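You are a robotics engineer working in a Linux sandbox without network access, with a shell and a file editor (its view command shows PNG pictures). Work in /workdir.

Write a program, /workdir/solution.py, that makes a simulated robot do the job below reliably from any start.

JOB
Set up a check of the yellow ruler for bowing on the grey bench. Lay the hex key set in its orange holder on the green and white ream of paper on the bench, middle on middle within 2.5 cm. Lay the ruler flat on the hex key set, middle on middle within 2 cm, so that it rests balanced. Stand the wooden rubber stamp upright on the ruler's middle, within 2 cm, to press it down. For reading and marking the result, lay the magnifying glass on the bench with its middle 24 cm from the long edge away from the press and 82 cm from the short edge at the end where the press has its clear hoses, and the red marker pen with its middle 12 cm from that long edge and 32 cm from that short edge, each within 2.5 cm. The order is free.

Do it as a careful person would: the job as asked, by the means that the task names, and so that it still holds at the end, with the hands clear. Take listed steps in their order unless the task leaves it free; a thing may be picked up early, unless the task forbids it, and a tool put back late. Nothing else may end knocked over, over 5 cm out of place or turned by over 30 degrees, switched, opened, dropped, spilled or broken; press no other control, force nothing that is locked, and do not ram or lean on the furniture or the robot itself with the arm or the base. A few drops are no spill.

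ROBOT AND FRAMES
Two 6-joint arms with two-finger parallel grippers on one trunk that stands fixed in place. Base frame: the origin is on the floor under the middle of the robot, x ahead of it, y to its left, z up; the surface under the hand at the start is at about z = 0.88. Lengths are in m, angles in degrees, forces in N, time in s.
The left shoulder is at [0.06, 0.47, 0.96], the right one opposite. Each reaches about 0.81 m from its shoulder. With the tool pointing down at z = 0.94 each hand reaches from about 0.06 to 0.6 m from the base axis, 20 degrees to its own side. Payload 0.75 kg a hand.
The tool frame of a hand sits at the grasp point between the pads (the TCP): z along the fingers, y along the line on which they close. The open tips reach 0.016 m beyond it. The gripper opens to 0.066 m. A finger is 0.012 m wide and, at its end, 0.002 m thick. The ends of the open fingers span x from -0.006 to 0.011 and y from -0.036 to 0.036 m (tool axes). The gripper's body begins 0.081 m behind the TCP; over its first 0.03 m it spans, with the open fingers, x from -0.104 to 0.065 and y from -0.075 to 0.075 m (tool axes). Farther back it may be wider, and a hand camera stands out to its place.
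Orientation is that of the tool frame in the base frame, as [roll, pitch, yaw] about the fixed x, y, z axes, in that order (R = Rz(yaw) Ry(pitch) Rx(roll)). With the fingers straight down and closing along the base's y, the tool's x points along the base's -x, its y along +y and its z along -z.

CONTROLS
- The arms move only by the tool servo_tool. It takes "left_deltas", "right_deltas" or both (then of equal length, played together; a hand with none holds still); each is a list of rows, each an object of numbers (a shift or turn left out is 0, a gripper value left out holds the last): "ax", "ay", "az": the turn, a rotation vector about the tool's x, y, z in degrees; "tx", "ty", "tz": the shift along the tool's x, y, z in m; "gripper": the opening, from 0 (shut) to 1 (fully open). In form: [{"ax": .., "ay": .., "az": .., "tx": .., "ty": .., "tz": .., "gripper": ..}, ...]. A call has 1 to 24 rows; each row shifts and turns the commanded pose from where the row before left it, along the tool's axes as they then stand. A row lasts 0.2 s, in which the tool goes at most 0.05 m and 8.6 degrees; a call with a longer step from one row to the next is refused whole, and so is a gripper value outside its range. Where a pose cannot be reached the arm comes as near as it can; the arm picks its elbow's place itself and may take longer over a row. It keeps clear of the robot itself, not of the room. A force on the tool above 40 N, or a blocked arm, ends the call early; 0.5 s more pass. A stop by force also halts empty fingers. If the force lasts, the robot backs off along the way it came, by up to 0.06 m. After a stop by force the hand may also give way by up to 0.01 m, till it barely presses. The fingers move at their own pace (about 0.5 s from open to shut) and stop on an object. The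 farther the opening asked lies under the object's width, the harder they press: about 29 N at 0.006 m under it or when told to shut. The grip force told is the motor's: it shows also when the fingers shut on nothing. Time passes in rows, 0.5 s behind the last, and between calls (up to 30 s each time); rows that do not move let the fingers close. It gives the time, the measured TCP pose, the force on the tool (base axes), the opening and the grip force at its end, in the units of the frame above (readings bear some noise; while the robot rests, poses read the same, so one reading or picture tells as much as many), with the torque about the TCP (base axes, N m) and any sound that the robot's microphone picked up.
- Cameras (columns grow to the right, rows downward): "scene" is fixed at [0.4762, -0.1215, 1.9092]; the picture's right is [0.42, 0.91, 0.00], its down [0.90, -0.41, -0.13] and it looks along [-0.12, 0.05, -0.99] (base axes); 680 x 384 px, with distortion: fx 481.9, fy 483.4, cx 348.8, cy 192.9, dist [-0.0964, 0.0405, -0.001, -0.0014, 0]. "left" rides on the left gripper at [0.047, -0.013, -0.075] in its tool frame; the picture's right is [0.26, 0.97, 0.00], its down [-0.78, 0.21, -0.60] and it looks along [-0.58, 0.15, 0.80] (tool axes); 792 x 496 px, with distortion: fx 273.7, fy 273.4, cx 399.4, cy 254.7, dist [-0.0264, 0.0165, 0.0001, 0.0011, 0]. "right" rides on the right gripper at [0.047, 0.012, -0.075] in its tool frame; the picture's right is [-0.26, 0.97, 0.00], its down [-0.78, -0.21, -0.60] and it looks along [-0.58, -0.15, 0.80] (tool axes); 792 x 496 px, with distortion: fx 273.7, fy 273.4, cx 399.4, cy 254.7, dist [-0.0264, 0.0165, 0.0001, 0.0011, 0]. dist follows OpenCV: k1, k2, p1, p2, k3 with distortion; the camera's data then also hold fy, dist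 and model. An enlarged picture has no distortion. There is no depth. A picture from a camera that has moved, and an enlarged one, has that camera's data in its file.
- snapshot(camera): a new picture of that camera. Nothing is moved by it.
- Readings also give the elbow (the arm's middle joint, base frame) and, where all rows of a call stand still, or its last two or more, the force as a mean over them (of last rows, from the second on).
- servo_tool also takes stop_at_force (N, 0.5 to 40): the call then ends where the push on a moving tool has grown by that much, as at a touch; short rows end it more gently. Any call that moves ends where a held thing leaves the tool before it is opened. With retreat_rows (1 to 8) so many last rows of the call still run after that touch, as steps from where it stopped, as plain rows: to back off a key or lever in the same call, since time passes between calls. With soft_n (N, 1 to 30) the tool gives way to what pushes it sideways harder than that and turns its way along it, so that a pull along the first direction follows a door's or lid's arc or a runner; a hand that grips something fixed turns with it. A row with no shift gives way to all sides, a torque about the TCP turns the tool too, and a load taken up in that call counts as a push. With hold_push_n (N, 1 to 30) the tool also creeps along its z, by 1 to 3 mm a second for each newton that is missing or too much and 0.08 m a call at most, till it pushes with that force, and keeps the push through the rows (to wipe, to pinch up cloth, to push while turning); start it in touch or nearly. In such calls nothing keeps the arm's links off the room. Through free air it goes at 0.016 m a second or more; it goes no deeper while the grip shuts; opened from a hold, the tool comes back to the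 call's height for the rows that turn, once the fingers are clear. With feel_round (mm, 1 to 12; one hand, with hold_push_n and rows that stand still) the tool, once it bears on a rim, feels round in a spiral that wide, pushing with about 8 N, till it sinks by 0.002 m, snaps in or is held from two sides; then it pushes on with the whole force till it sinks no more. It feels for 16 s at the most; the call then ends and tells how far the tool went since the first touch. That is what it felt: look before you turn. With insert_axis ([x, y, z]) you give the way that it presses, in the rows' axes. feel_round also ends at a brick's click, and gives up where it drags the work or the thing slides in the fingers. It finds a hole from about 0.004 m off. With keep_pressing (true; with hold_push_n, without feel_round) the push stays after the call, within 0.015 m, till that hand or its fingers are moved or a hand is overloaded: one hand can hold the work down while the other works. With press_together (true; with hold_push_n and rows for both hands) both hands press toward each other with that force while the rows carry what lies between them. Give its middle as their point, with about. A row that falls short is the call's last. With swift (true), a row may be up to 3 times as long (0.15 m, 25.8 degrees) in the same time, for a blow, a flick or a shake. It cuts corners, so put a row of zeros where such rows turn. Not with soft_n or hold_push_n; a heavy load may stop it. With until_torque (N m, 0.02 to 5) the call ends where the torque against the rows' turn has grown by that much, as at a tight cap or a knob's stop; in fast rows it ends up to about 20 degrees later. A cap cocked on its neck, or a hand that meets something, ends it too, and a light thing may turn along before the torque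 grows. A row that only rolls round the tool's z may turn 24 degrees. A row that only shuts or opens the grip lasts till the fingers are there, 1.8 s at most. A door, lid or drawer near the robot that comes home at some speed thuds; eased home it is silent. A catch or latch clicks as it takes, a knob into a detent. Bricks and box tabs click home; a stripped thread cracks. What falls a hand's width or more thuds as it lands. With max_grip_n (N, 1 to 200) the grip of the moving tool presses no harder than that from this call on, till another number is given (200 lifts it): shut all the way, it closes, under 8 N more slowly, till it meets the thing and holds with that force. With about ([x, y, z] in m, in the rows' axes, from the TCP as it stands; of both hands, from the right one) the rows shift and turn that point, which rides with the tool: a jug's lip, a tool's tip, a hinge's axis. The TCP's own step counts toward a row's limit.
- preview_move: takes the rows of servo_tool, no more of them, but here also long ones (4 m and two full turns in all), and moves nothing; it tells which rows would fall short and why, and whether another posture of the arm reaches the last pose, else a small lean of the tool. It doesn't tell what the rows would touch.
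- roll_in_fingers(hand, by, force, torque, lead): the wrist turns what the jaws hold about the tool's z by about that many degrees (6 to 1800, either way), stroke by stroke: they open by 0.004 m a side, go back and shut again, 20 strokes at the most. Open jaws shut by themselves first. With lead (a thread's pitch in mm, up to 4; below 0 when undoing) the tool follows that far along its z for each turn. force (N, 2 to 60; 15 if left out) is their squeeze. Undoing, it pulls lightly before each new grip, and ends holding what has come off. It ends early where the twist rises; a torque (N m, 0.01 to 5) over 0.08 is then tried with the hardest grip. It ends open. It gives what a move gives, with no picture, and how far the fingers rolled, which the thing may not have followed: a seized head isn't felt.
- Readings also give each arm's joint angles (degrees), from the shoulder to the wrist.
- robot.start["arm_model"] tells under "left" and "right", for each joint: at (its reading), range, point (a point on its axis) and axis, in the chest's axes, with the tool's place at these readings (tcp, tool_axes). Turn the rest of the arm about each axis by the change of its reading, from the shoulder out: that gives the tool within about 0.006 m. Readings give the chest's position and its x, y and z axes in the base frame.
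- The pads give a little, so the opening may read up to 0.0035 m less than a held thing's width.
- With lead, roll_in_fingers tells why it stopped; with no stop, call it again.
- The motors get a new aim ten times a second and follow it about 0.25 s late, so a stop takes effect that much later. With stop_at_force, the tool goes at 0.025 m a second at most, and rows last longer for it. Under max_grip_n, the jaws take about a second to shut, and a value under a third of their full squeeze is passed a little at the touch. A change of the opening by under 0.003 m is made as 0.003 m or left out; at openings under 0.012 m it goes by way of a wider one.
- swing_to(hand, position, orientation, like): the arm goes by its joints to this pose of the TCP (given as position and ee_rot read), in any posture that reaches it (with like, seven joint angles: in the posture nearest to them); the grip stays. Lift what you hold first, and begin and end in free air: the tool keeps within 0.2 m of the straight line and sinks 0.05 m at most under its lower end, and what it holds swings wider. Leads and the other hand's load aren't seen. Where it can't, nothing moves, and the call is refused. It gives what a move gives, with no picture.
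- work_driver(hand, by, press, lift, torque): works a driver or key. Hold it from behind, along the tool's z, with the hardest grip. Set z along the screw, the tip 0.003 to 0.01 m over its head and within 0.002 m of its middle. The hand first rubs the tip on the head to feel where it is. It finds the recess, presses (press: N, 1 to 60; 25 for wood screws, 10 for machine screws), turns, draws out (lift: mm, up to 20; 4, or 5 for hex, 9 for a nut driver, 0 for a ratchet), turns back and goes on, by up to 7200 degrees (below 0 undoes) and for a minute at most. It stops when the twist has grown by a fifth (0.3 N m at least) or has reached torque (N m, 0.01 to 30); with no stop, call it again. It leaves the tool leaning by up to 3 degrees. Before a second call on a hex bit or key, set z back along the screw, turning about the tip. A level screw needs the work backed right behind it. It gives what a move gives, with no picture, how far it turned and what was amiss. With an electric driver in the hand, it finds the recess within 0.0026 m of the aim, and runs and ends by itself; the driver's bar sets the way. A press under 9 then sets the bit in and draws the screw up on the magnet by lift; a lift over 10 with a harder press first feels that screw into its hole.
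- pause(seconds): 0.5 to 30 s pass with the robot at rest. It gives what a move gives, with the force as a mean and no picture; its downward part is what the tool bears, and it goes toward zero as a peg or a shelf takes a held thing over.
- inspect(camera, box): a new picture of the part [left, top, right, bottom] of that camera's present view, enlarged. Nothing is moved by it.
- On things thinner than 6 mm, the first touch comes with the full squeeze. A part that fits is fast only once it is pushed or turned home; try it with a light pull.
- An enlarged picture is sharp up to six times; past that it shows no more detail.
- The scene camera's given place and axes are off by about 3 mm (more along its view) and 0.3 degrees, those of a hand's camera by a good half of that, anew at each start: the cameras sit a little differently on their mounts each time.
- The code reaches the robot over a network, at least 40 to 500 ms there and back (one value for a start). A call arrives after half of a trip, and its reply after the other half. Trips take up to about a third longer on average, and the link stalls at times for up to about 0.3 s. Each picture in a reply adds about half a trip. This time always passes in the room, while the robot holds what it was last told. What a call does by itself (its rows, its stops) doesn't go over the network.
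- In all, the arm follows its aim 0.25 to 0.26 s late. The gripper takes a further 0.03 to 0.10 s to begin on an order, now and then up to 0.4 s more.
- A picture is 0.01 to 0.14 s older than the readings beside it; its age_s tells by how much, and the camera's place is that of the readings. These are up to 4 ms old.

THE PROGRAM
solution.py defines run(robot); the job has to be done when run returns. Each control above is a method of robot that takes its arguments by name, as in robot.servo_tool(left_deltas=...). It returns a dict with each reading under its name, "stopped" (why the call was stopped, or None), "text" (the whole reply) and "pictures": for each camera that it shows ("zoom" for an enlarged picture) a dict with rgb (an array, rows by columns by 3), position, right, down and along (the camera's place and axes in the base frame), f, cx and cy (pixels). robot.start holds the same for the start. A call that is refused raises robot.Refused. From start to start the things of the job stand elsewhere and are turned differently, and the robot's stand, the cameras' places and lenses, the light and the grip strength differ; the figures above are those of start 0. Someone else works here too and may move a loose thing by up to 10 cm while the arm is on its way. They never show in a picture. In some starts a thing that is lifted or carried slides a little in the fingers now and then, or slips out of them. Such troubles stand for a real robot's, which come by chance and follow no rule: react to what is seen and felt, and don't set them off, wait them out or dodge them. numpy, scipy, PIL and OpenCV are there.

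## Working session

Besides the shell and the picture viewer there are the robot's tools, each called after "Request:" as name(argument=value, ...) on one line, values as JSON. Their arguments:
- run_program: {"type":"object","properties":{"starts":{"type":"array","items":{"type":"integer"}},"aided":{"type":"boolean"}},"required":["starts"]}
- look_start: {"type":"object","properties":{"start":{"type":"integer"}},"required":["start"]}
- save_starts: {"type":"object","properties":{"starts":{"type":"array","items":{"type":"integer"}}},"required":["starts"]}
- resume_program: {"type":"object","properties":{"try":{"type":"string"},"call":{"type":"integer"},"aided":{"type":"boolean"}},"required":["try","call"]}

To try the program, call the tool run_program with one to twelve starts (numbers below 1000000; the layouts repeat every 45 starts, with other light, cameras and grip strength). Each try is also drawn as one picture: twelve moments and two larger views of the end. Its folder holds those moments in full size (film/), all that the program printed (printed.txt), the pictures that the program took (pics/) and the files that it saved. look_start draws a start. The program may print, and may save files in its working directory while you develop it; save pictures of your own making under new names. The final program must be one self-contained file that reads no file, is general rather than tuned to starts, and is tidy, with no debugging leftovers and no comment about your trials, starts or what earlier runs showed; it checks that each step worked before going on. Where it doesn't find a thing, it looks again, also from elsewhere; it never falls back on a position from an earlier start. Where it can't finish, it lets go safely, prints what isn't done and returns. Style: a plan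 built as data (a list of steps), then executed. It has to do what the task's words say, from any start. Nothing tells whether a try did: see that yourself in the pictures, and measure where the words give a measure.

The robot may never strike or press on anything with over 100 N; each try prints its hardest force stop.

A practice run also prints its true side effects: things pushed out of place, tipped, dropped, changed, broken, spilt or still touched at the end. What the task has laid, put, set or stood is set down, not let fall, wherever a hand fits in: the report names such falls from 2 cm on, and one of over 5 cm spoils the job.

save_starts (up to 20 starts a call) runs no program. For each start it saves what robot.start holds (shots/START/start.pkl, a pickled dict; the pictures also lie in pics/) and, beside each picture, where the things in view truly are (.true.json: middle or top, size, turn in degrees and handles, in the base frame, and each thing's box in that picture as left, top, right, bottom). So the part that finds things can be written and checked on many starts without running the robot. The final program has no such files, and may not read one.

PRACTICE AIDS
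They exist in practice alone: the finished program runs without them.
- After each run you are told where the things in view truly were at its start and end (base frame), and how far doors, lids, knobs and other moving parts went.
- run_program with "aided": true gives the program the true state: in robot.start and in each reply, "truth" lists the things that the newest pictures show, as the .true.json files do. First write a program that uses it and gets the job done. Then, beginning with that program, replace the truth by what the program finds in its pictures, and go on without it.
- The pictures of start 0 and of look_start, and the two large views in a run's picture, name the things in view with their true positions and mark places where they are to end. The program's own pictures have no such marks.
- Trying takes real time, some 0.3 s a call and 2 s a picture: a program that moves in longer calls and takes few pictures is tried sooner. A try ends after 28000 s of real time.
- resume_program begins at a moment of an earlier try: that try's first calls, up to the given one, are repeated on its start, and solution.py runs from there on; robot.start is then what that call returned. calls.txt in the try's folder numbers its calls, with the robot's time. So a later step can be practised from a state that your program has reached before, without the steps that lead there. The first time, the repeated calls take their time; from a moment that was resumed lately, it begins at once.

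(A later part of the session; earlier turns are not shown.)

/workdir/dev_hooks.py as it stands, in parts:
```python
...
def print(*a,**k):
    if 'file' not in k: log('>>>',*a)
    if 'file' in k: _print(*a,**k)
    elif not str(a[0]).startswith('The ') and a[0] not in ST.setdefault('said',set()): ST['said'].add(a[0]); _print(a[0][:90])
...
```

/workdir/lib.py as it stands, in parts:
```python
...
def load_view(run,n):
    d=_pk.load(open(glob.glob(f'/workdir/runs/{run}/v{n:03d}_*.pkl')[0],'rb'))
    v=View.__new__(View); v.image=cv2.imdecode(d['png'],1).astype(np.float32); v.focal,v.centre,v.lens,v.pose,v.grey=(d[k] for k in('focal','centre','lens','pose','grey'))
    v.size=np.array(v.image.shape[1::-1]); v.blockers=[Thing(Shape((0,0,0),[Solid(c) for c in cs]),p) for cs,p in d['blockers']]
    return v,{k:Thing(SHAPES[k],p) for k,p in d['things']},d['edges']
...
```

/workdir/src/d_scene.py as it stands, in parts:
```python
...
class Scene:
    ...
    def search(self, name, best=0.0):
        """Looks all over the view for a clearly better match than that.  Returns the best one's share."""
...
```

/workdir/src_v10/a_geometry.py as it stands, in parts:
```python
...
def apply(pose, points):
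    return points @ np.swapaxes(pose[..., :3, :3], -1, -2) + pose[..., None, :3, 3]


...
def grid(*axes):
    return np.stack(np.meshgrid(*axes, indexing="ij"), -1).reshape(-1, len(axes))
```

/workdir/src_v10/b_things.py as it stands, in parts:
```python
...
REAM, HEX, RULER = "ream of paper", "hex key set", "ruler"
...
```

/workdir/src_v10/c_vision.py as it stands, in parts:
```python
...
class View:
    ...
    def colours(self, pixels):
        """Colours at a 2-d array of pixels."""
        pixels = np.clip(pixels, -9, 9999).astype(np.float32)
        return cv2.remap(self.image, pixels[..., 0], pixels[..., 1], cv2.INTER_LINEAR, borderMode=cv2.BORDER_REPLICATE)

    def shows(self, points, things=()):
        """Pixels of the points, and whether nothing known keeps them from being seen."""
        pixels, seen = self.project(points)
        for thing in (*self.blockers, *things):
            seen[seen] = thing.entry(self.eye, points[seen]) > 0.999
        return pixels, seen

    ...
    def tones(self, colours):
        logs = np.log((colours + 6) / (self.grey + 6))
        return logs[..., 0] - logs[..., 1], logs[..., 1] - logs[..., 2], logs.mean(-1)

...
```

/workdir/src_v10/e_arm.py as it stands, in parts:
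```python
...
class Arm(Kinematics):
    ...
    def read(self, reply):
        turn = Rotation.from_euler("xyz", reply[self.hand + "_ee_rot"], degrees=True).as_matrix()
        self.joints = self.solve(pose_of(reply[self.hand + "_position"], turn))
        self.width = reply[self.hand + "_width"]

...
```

Request:
run_program(starts=[300,301,302,303,304,315,316,317])

```text
start 300: the program ran to its end; ended at 385 s after 282 calls; force stops 0; side effects: none; picture: runs/047_start300/film.png
truly, at the start (base frame, m): hex key set middle [0.503, 0.217, 0.894], turned -180.0 degrees; ream of paper middle [0.52, -0.01, 0.906], turned 180.0 degrees; ruler middle [0.367, -0.174, 0.881], turned -180.0 degrees; rubber stamp middle [0.6, -0.27, 0.919], turned -180.0 degrees; magnifying glass middle [0.42, -0.444, 0.889], turned -180.0 degrees; layout bench top [0.62, -0.33, 0.88], turned -180.0 degrees; marker pen middle [0.391, 0.369, 0.889], turned -180.0 degrees; blank blue card middle [0.67, 0.195, 0.88], its own corners [[0.57, 0.347, 0.88], [0.56, 0.05, 0.88], [0.77, 0.043, 0.88], [0.78, 0.34, 0.88]], 100% lying open
truly, at the end (base frame, m): hex key set middle [0.52, -0.009, 0.946], turned 130.0 degrees; ream of paper middle [0.52, -0.01, 0.906], turned 180.0 degrees; ruler middle [0.522, -0.008, 0.962], turned -130.0 degrees; rubber stamp middle [0.524, -0.007, 1.002], turned -130.0 degrees; magnifying glass middle [0.512, -0.349, 0.889], turned -111.0 degrees; layout bench top [0.62, -0.33, 0.88], turned -180.0 degrees; marker pen middle [0.393, 0.151, 0.889], turned 160.0 degrees
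truly, parts that move: air blast knob turns from -120 (shut) to 120 (open) degrees: 0 at the start, 0 to 0 on the way, 0 at the end; head stop knob turns from 0 (shut) to 270 (open) degrees: 0 at the start, 0 to 0 on the way, 0 at the end
The left hand carries the hex key set.
The left hand carries the marker pen.
The right hand carries the ruler.
The right hand carries the rubber stamp.
The right hand carries the magnifying glass.
All is done.

start 301: the program ran to its end; ended at 434 s after 301 calls; force stops 0; side effects: none; picture: runs/047_start301/film.png
truly, at the start (base frame, m): hex key set middle [0.46, 0.195, 0.894], turned 180.0 degrees; ream of paper middle [0.443, 0.023, 0.906], turned -167.0 degrees; ruler middle [0.409, -0.198, 0.881], turned 180.0 degrees; rubber stamp middle [0.364, -0.272, 0.919], turned 180.0 degrees; magnifying glass middle [0.343, -0.548, 0.889], turned 180.0 degrees; layout bench top [0.62, -0.33, 0.88], turned 180.0 degrees; marker pen middle [0.444, 0.33, 0.889], turned 180.0 degrees
truly, at the end (base frame, m): hex key set middle [0.444, 0.019, 0.946], turned 133.0 degrees; ream of paper middle [0.443, 0.023, 0.906], turned -167.0 degrees; ruler middle [0.444, 0.018, 0.962], turned -128.0 degrees; rubber stamp middle [0.442, 0.018, 1.002], turned -137.0 degrees; magnifying glass middle [0.505, -0.352, 0.889], turned -138.0 degrees; layout bench top [0.62, -0.33, 0.88], turned 180.0 degrees; marker pen middle [0.393, 0.153, 0.889], turned -167.0 degrees
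The left hand carries the hex key set.
The left hand carries the marker pen.
The right hand carries the ruler.
The right hand carries the rubber stamp.
The right hand carries the magnifying glass.
All is done.

start 302: the program ran to its end; ended at 432 s after 335 calls; force stops 0; side effects: none; picture: runs/047_start302/film.png
truly, at the start (base frame, m): hex key set middle [0.398, 0.178, 0.894], turned 180.0 degrees; ream of paper middle [0.454, -0.037, 0.906], turned -3.0 degrees; ruler middle [0.314, -0.186, 0.881], turned 180.0 degrees; rubber stamp middle [0.455, -0.294, 0.919], turned 180.0 degrees; magnifying glass middle [0.379, -0.467, 0.889], turned 180.0 degrees; layout bench top [0.57, -0.33, 0.88], turned 180.0 degrees; marker pen middle [0.334, 0.27, 0.889], turned 180.0 degrees; blank blue card middle [0.62, 0.195, 0.88], its own corners [[0.52, 0.347, 0.88], [0.51, 0.05, 0.88], [0.72, 0.043, 0.88], [0.73, 0.339, 0.88]], 100% lying open; finished work tray middle [0.615, -0.495, 0.895], turned -90.0 degrees; gold flower proof card middle [0.615, -0.495, 0.884], its own corners [[0.51, -0.347, 0.884], [0.51, -0.644, 0.884], [0.72, -0.644, 0.884], [0.72, -0.347, 0.884]], 100% lying open
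truly, at the end (base frame, m): hex key set middle [0.453, -0.035, 0.946], turned -73.0 degrees; ream of paper middle [0.454, -0.037, 0.906], turned -3.0 degrees; ruler middle [0.452, -0.034, 0.962], turned -144.0 degrees; rubber stamp middle [0.452, -0.033, 1.002], turned -143.0 degrees; magnifying glass middle [0.456, -0.35, 0.889], turned -143.0 degrees; layout bench top [0.57, -0.33, 0.88], turned 180.0 degrees; marker pen middle [0.341, 0.145, 0.889], turned -173.0 degrees
truly, parts that move: air blast knob turns from -120 (shut) to 120 (open) degrees: 0 at the start, 0 to 0 on the way, 0 at the end
The left hand carries the hex key set.
Trouble: the hex key set is not where it was.
The left hand carries the marker pen.
The right hand carries the magnifying glass.
The left hand carries the hex key set.
The right hand carries the ruler.
The right hand carries the rubber stamp.
All is done.

start 303: the program ran to its end; ended at 430 s after 367 calls; force stops 0; side effects: none; picture: runs/047_start303/film.png
truly, at the start (base frame, m): hex key set middle [0.436, 0.251, 0.894], turned -180.0 degrees; ream of paper middle [0.52, 0.04, 0.906], turned 180.0 degrees; ruler middle [0.475, -0.101, 0.881], turned -180.0 degrees; rubber stamp middle [0.619, -0.251, 0.919], turned -180.0 degrees; magnifying glass middle [0.428, -0.455, 0.889], turned -180.0 degrees; layout bench top [0.62, -0.28, 0.88], turned -180.0 degrees; marker pen middle [0.483, 0.454, 0.889], turned -180.0 degrees
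truly, at the end (base frame, m): hex key set middle [0.52, 0.041, 0.946], turned 140.0 degrees; ream of paper middle [0.52, 0.04, 0.906], turned 180.0 degrees; ruler middle [0.52, 0.042, 0.962], turned -130.0 degrees; rubber stamp middle [0.524, 0.043, 1.002], turned -111.0 degrees; magnifying glass middle [0.504, -0.3, 0.889], turned -110.0 degrees; layout bench top [0.62, -0.28, 0.88], turned -180.0 degrees; marker pen middle [0.392, 0.199, 0.889], turned 171.0 degrees
truly, parts that move: air blast knob turns from -120 (shut) to 120 (open) degrees: 0 at the start, 0 to 0 on the way, 0 at the end; head stop knob turns from 0 (shut) to 270 (open) degrees: 0 at the start, 0 to 0 on the way, 0 at the end; start button slides from 0 (shut) to 4 (open) mm: -0 at the start, -0 to -0 on the way, -0 at the end; main switch turns from 0 (shut) to 90 (open) degrees: 90 at the start, 90 to 90 on the way, 90 at the end; temperature dial turns from -120 (shut) to 120 (open) degrees: 0 at the start, 0 to 0 on the way, 0 at the end; stop button slides from 0 (shut) to 4 (open) mm: -0 at the start, -0 to -0 on the way, -0 at the end
The left hand carries the hex key set.
Trouble: the hex key set is not where it was.
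The left hand carries the hex key set.
The left hand carries the marker pen.
The right hand carries the magnifying glass.
The right hand slides the ruler.
The right hand carries the ruler.
The right hand carries the rubber stamp.
Trouble: the ruler is not where it was.
The right hand carries the rubber stamp.
All is done.

start 304: the program ran to its end; ended at 364 s after 315 calls; force stops 0; side effects: ruler tipped; picture: runs/047_start304/film.png
truly, at the start (base frame, m): hex key set middle [0.433, 0.143, 0.894], turned -180.0 degrees; ream of paper middle [0.467, -0.106, 0.906], turned -4.0 degrees; ruler middle [0.371, -0.284, 0.881], turned -180.0 degrees; rubber stamp middle [0.394, -0.401, 0.919], turned -180.0 degrees; magnifying glass middle [0.346, -0.54, 0.889], turned -180.0 degrees; layout bench top [0.57, -0.38, 0.88], turned -180.0 degrees; marker pen middle [0.393, 0.28, 0.889], turned -180.0 degrees; blank blue card middle [0.62, 0.145, 0.88], its own corners [[0.52, 0.297, 0.88], [0.51, 0.0, 0.88], [0.72, -0.007, 0.88], [0.73, 0.29, 0.88]], 100% lying open; spray bottle middle [0.82, 0.355, 1.015], turned -90.0 degrees
truly, at the end (base frame, m): hex key set middle [0.467, -0.105, 0.946], turned 125.0 degrees; ream of paper middle [0.467, -0.106, 0.906], turned -4.0 degrees; ruler middle [0.467, -0.104, 0.961], turned -136.0 degrees; rubber stamp middle [0.466, -0.104, 1.002], turned -144.0 degrees; magnifying glass middle [0.456, -0.406, 0.889], turned 86.0 degrees; layout bench top [0.57, -0.38, 0.88], turned -180.0 degrees; marker pen middle [0.344, 0.095, 0.889], turned 126.0 degrees
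truly, parts that move: air blast knob turns from -120 (shut) to 120 (open) degrees: 0 at the start, 0 to 0 on the way, 0 at the end
The left hand carries the hex key set.
The left hand carries the marker pen.
The right hand carries the ruler.
Trouble: the right arm stopped in row 19 (right hand): the held thing left the tool; the commanded pose is now the measured one.
The right hand carries the ruler.
The right hand carries the rubber stamp.
The right hand carries the magnifying glass.
All is done.

start 315: the program ran to its end; ended at 451 s after 331 calls; force stops 0; side effects: none; picture: runs/047_start315/film.png
truly, at the start (base frame, m): hex key set middle [0.459, 0.183, 0.894], turned 180.0 degrees; ream of paper middle [0.52, 0.04, 0.906], turned 180.0 degrees; ruler middle [0.381, -0.101, 0.881], turned 180.0 degrees; rubber stamp middle [0.512, -0.202, 0.919], turned 180.0 degrees; magnifying glass middle [0.383, -0.42, 0.889], turned 180.0 degrees; layout bench top [0.62, -0.28, 0.88], turned 180.0 degrees; marker pen middle [0.46, 0.276, 0.889], turned 180.0 degrees
truly, at the end (base frame, m): hex key set middle [0.521, 0.037, 0.946], turned 159.0 degrees; ream of paper middle [0.52, 0.04, 0.906], turned 180.0 degrees; ruler middle [0.52, 0.038, 0.962], turned -130.0 degrees; rubber stamp middle [0.519, 0.037, 1.002], turned -120.0 degrees; magnifying glass middle [0.506, -0.297, 0.889], turned -140.0 degrees; layout bench top [0.62, -0.28, 0.88], turned 180.0 degrees; marker pen middle [0.383, 0.202, 0.889], turned -130.0 degrees
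truly, parts that move: air blast knob turns from -120 (shut) to 120 (open) degrees: 0 at the start, 0 to 0 on the way, 0 at the end
The left hand carries the marker pen.
The right hand carries the magnifying glass.
The left hand carries the hex key set.
The right hand carries the ruler.
The right hand carries the rubber stamp.
Trouble: the right arm stopped in row 7 (right hand): the held thing left the tool; the commanded pose is now the measured one.
The right hand carries the rubber stamp.
All is done.

start 316: the program ran to its end; ended at 470 s after 306 calls; force stops 0; side effects: none; picture: runs/047_start316/film.png
truly, at the start (base frame, m): hex key set middle [0.353, 0.247, 0.894], turned -180.0 degrees; ream of paper middle [0.52, 0.04, 0.906], turned 180.0 degrees; ruler middle [0.373, -0.159, 0.881], turned -180.0 degrees; rubber stamp middle [0.44, -0.241, 0.919], turned -180.0 degrees; magnifying glass middle [0.375, -0.386, 0.889], turned -180.0 degrees; layout bench top [0.62, -0.28, 0.88], turned -180.0 degrees; marker pen middle [0.465, 0.388, 0.889], turned -180.0 degrees; finished work tray middle [0.665, -0.445, 0.895], turned -90.0 degrees; gold flower proof card middle [0.665, -0.445, 0.884], its own corners [[0.56, -0.297, 0.884], [0.56, -0.594, 0.884], [0.77, -0.594, 0.884], [0.77, -0.297, 0.884]], 100% lying open
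truly, at the end (base frame, m): hex key set middle [0.521, 0.039, 0.946], turned 140.0 degrees; ream of paper middle [0.52, 0.04, 0.906], turned 180.0 degrees; ruler middle [0.521, 0.038, 0.962], turned -130.0 degrees; rubber stamp middle [0.522, 0.041, 1.002], turned 79.0 degrees; magnifying glass middle [0.504, -0.299, 0.889], turned 90.0 degrees; layout bench top [0.62, -0.28, 0.88], turned -180.0 degrees; marker pen middle [0.39, 0.198, 0.889], turned -180.0 degrees
truly, parts that move: air blast knob turns from -120 (shut) to 120 (open) degrees: 0 at the start, 0 to 0 on the way, 0 at the end
The left hand carries the hex key set.
The left hand carries the marker pen.
The right hand carries the ruler.
The right hand carries the rubber stamp.
The right hand carries the magnifying glass.
All is done.

start 317: the program ran to its end; ended at 363 s after 318 calls; force stops 0; side effects: none; picture: runs/047_start317/film.png
truly, at the start (base frame, m): hex key set middle [0.441, 0.22, 0.894], turned 180.0 degrees; ream of paper middle [0.505, -0.04, 0.906], turned 171.0 degrees; ruler middle [0.366, -0.258, 0.881], turned 180.0 degrees; rubber stamp middle [0.532, -0.205, 0.919], turned 180.0 degrees; magnifying glass middle [0.367, -0.45, 0.889], turned 180.0 degrees; layout bench top [0.62, -0.33, 0.88], turned 180.0 degrees; marker pen middle [0.447, 0.316, 0.889], turned 180.0 degrees; finished work tray middle [0.665, -0.495, 0.895], turned -90.0 degrees; gold flower proof card middle [0.665, -0.495, 0.884], its own corners [[0.56, -0.347, 0.884], [0.56, -0.644, 0.884], [0.77, -0.644, 0.884], [0.77, -0.347, 0.884]], 100% lying open
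truly, at the end (base frame, m): hex key set middle [0.505, -0.039, 0.946], turned 131.0 degrees; ream of paper middle [0.505, -0.04, 0.906], turned 171.0 degrees; ruler middle [0.504, -0.04, 0.962], turned -139.0 degrees; rubber stamp middle [0.505, -0.038, 1.002], turned -159.0 degrees; magnifying glass middle [0.508, -0.352, 0.889], turned -108.0 degrees; layout bench top [0.62, -0.33, 0.88], turned 180.0 degrees; marker pen middle [0.394, 0.152, 0.889], turned 142.0 degrees
truly, parts that move: air blast knob turns from -120 (shut) to 120 (open) degrees: 0 at the start, 0 to 0 on the way, 0 at the end
The left hand carries the hex key set.
The left hand carries the marker pen.
The right hand carries the ruler.
The right hand carries the rubber stamp.
The right hand carries the magnifying glass.
All is done.
```

View /workdir/runs/047_start304/film.png

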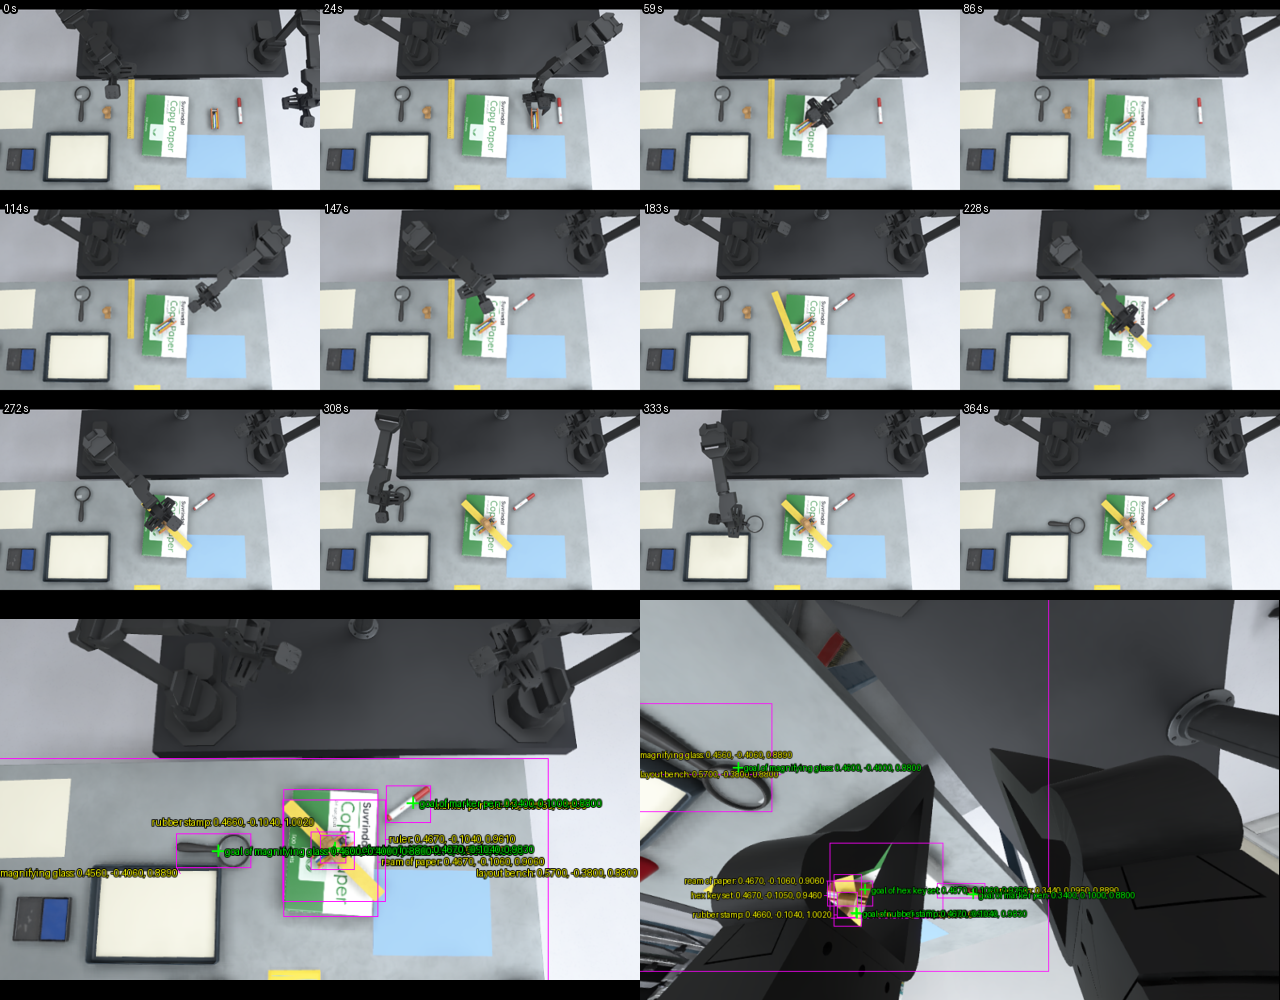

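```bash
cd /workdir && grep -v servo_tool runs/047_start304/calls.txt | sed -n '35,100p' | tr '\n' ';'; echo; ls runs/047_start304/pics | grep png | tr '\n' ' '; grep -l "tipped" runs/*/printed.txt 2>/dev/null | head
```

```text
95 116.7 s snapshot;111 138.7 s swing_to;112 138.8 s snapshot;113 138.9 s inspect;114 139.3 s inspect;115 139.5 s inspect;116 139.7 s inspect;117 139.9 s inspect;118 140.2 s inspect;120 145.4 s snapshot;123 151.5 s snapshot;124 151.7 s snapshot;126 153.9 s snapshot;127 154.1 s snapshot;131 157.3 s snapshot;147 183.3 s swing_to;148 183.4 s snapshot;149 183.5 s inspect;150 183.7 s inspect;151 183.9 s inspect;152 184.2 s inspect;153 184.4 s inspect;154 184.7 s inspect;155 185.4 s inspect;159 194.5 s snapshot;160 194.6 s snapshot;162 196.4 s snapshot;163 196.6 s snapshot;168 200.8 s snapshot;181 215.9 s snapshot;182 216.1 s snapshot;186 219.4 s snapshot;202 241.9 s swing_to;203 242.0 s snapshot;204 242.1 s inspect;205 242.3 s inspect;206 242.5 s inspect;207 242.8 s inspect;208 243.0 s inspect;209 243.3 s inspect;213 251.5 s snapshot;214 251.6 s snapshot;216 253.3 s snapshot;217 253.4 s snapshot;221 256.6 s snapshot;231 271.5 s snapshot;232 271.6 s snapshot;237 276.1 s snapshot;252 297.7 s swing_to;253 297.8 s snapshot;254 297.9 s inspect;255 298.1 s inspect;256 298.3 s inspect;257 298.6 s inspect;258 298.8 s inspect;259 299.1 s inspect;263 307.9 s snapshot;264 308.0 s snapshot;266 310.2 s snapshot;267 310.4 s snapshot;271 313.6 s snapshot;285 333.4 s snapshot;286 333.6 s snapshot;292 338.7 s snapshot;308 362.5 s swing_to;309 362.6 s snapshot;
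000_left.png 000_right.png 000_scene.png 003_scene.png 004_zoom.png 005_zoom.png 006_zoom.png 007_zoom.png 008_zoom.png 009_zoom.png 010_zoom.png 014_left.png 018_scene.png 019_left.png 021_scene.png 022_left.png 026_left.png 037_scene.png 038_left.png 046_left.png 070_scene.png 071_zoom.png 072_zoom.png 073_zoom.png 074_zoom.png 075_zoom.png 076_zoom.png 081_scene.png 082_left.png 084_scene.png 085_left.png 089_left.png 106_scene.png 107_left.png 110_left.png 130_scene.png 131_zoom.png 132_zoom.png 133_zoom.png 134_zoom.png 135_zoom.png 136_zoom.png 138_right.png 142_scene.png 143_right.png 145_scene.png 146_right.png 150_right.png 170_scene.png 171_zoom.png 172_zoom.png 173_zoom.png 174_zoom.png 175_zoom.png 176_zoom.png 177_zoom.png 182_scene.png 183_right.png 185_scene.png 186_right.png 191_right.png 205_scene.png 206_right.png 210_right.png 229_scene.png 230_zoom.png 231_zoom.png 232_zoom.png 233_zoom.png 234_zoom.png 235_zoom.png 239_scene.png 240_right.png 242_scene.png 243_right.png 247_right.png 258_scene.png 259_right.png 264_right.png 281_scene.png 282_zoom.png 283_zoom.png 284_zoom.png 285_zoom.png 286_zoom.png 287_zoom.png 291_scene.png 292_right.png 294_scene.png 295_right.png 299_right.png 314_scene.png 315_right.png 321_right.png 339_scene.png 340_zoom.png 341_zoom.png 342_zoom.png 343_zoom.png 344_zoom.png 345_zoom.png # notes
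```

```bash
cd /workdir && cat mont.py && cd runs/047_start304/pics && python3 ../../../mont.py /workdir/pics/m.jpg 3 520 133_zoom.png 146_right.png 150_right.png 173_zoom.png 186_right.png 191_right.png
```

```text
import sys,cv2,numpy as np
def mont(ims,out,cols=2,w=None):
    ims=[cv2.imread(i) if isinstance(i,str) else i for i in ims]
    w=w or max(i.shape[1] for i in ims)
    ims=[cv2.resize(i,(w,int(i.shape[0]*w/i.shape[1])),interpolation=cv2.INTER_AREA) for i in ims]
    h=max(i.shape[0] for i in ims)
    ims=[cv2.copyMakeBorder(i,0,h-i.shape[0]+2,0,2,0) for i in ims]
    while len(ims)%cols: ims.append(ims[0]*0)
    cv2.imwrite(out,np.vstack([np.hstack(ims[i:i+cols]) for i in range(0,len(ims),cols)]))
if __name__=='__main__':
    mont(sys.argv[4:],sys.argv[1],int(sys.argv[2]),int(sys.argv[3]))
```

View /workdir/pics/m.jpg

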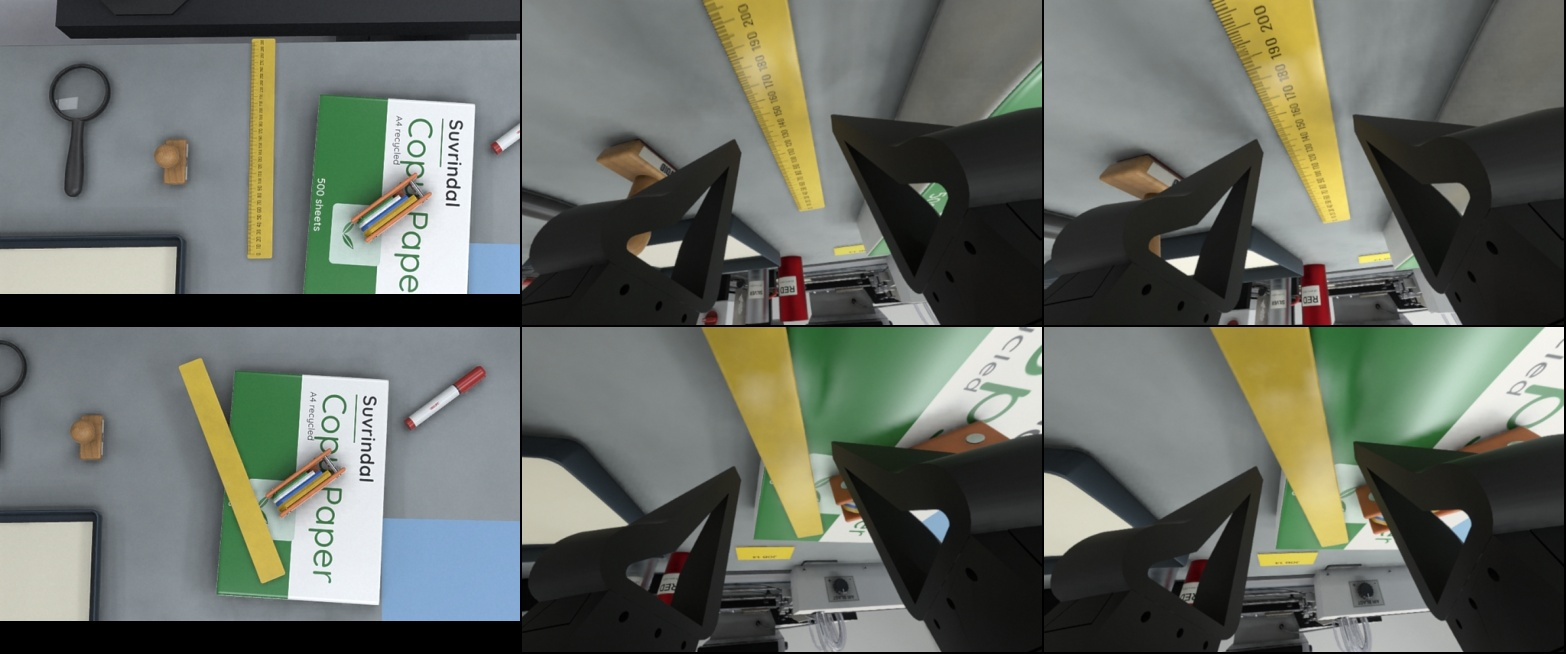

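```bash
cd /workdir; cat lib.py; cat t_replay.py | head -30; ls -d runs/*148*
```

```text
import glob
for _f in sorted(glob.glob('/workdir/'+__import__('os').environ.get('SRC','src')+'/[a-z]_*.py')): exec(compile(open(_f).read(),_f,'exec'))
np.set_printoptions(precision=3,suppress=True,linewidth=170)
def draw(view,things,reach=4,scale=1):
    im=cv2.resize(view.image[:,:,::-1].astype('u1'),None,fx=scale,fy=scale,interpolation=cv2.INTER_CUBIC)
    for b in view.blockers:
        for s in b.shape.solids:
            a,e,_=s.outline(apply(inverse(b.pose),view.eye[None])[0])
            for p,q in zip(apply(b.pose,a),apply(b.pose,e)):
                px,ok=view.project(p+np.linspace(0,1,30)[:,None]*(q-p))
                for u in px[ok]: cv2.circle(im,tuple(((u+.5)*scale-.5).round().astype(int)),0,(255,255,0),-1)
    for t in things:
        pts,off,_=match_outline(view,t,[o for o in things if o is not t],reach)
        for u,o in zip(view.project(pts)[0],off):
            cv2.circle(im,tuple(((u+.5)*scale-.5).round().astype(int)),1,(0,0,255) if not np.isfinite(o) else (255,0,0) if abs(o)<2 else (255,0,255),-1)
    return im
def true_things(truth):
    out={}
    for t in truth:
        if t['name'] in SHAPES: out[t['name']]=Thing(SHAPES[t['name']],SHAPES[t['name']].lying_at(t['centre'][0],t['centre'][1],(t['yaw']-180)*DEG))
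    return out
def tcp_of(r,h): return pose_of(r[h+'_position'],Rotation.from_euler('xyz',r[h+'_ee_rot'],degrees=True).as_matrix())
import pickle as _pk
def load_view(run,n):
    d=_pk.load(open(glob.glob(f'/workdir/runs/{run}/v{n:03d}_*.pkl')[0],'rb'))
    v=View.__new__(View); v.image=cv2.imdecode(d['png'],1).astype(np.float32); v.focal,v.centre,v.lens,v.pose,v.grey=(d[k] for k in('focal','centre','lens','pose','grey'))
    v.size=np.array(v.image.shape[1::-1]); v.blockers=[Thing(Shape((0,0,0),[Solid(c) for c in cs]),p) for cs,p in d['blockers']]
    return v,{k:Thing(SHAPES[k],p) for k,p in d['things']},d['edges']
def load_pic(path):
    import json
    d=json.load(open(path[:-4]+'.json')); d['rgb']=cv2.imread(path)[:,:,::-1]; return d
from t_plan import *
class NoZoom(Scene):
    def zoom(s,p): return s.view
def job_at(run,n=None):
    ns=sorted(int(f.split('/')[-1][1:4]) for f in glob.glob(f'runs/{run}/v*_scene.pkl'))
    J=Job(R0()); S=J.scene=NoZoom(None); v,S.things,S.edges=load_view(run,ns[0])
    S.take_view(View(load_pic(f'runs/{run}/pics/003_scene.png')),'scene'); S.find_clutter(S.view)
    S.view,S.things,_=load_view(run,n or ns[-1])
    for a in J.arms: a.joints=a.solve(a.rest_pose)
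    return J
runs/026_start148
```

```bash
cd /workdir && cat > t_face.py <<'EOF'
from lib import *
import re
def stat(view,ruler,others):
    xs,ys=np.arange(-0.15,0.15,0.0006),np.arange(-0.013,0.013,0.0006)
    spots=apply(ruler.pose,grid(xs,ys,[0.0015])).reshape(len(xs),len(ys),3)
    pixels,seen=view.shows(spots,others)
    seen&=np.linalg.norm(spots-view.eye,axis=-1)<0.16
    light=cv2.blur(view.tones(view.colours(pixels))[2].astype(np.float32),(2,2))
    marks=cv2.morphologyEx(light,cv2.MORPH_BLACKHAT,np.ones((9,9)))
    return seen.sum(),(np.percentile(marks[seen],[85,92]) if seen.sum() else [0,0])
out=[]
for f in sorted(glob.glob('runs/0*/dev.txt')):
    run=f.split('/')[1]
    if int(run[:3])<26: continue
    on=False; last=None
    for l in open(f):
        if 'MOVE' in l: on='MOVE ruler' in l and 'SLIDE' not in l; last=None
        if on and (m:=re.search(r'look v(\d+)',l)): last=int(m[1])
        if on and ' grip 0.0' in l and last:
            v,T,_=load_view(run,last); on=False
            if RULER in T:
                n,s=stat(v,T[RULER],[t for k,t in T.items() if k!=RULER]); out.append((s[0],s[1],n,run,last))
out.sort(); print(len(out))
for o in out[:22]+out[-2:]: print('%.3f %.3f %d %s v%d'%o)
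print('least seen',sorted(o[2] for o in out)[:8])
EOF
python3 t_face.py
```

```text
198
0.014 0.018 8718 026_start148 v58
0.031 0.074 8970 035_start226 v147
0.038 0.064 8777 033_start189 v60
0.047 0.083 8946 035_start226 v48
0.062 0.101 8910 028_start181 v81
0.065 0.119 8927 029_start181 v69
0.066 0.135 8836 045_start287 v30
0.069 0.131 8777 038_start232 v30
0.070 0.122 8813 028_start182 v30
0.073 0.129 8837 026_start142 v30
0.073 0.120 8567 035_start213 v76
0.074 0.142 8905 031_start190 v11
0.075 0.120 8711 035_start211 v48
0.078 0.131 8807 028_start182 v40
0.078 0.133 8950 038_start238 v64
0.078 0.118 8955 046_start296 v47
0.079 0.149 8827 035_start209 v54
0.080 0.133 8749 028_start182 v46
0.081 0.138 8856 044_start270 v47
0.082 0.128 8807 044_start271 v40
0.082 0.142 8727 038_start231 v30
0.082 0.137 8827 044_start270 v53
0.150 0.229 9606 029_start191 v30
0.160 0.242 8758 034_start201 v46
least seen [np.int64(6806), np.int64(8448), np.int64(8567), np.int64(8581), np.int64(8585), np.int64(8640), np.int64(8648), np.int64(8682)]
```

```bash
cd /workdir && python3 - <<'EOF'
s=open('t_face.py').read()
s=s.replace("return seen.sum(),(np.percentile(marks[seen],[85,92]) if seen.sum() else [0,0])",
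"rows=(marks*seen).sum(0)/np.maximum(seen.sum(0),1); rows=rows[seen.sum(0)>40]\n    return seen.sum(),[np.ptp(rows),rows.min()]")
s+="print('noise max',sorted(o[1] for o in out)[-5:])\n"
open('t_face.py','w').write(s.replace('out[:22]','out[:10]'))
EOF
python3 t_face.py; python3 mont.py pics/m.jpg 2 600 runs/026_start148/v058_hand.jpg runs/035_start226/v147_hand.jpg runs/033_start189/v060_hand.jpg runs/035_start226/v048_hand.jpg
```

```text
198
0.006 0.004 8718 026_start148 v58
0.047 0.022 11100 038_start236 v264
0.047 0.021 10902 038_start236 v234
0.057 0.022 10223 038_start236 v278
0.069 0.007 8448 043_start253 v91
0.069 0.002 8777 033_start189 v60
0.080 0.001 8970 035_start226 v147
0.082 0.001 8946 035_start226 v48
0.092 0.023 8772 038_start236 v298
0.096 0.007 6806 038_start236 v271
0.239 0.003 9651 038_start238 v47
0.247 0.003 8993 034_start207 v52
least seen [np.int64(6806), np.int64(8448), np.int64(8567), np.int64(8581), np.int64(8585), np.int64(8640), np.int64(8648), np.int64(8682)]
noise max [np.float64(0.012779331207275391), np.float64(0.021301485927229427), np.float64(0.021503544229222096), np.float64(0.02236684848522318), np.float64(0.02305003818200559)]
```

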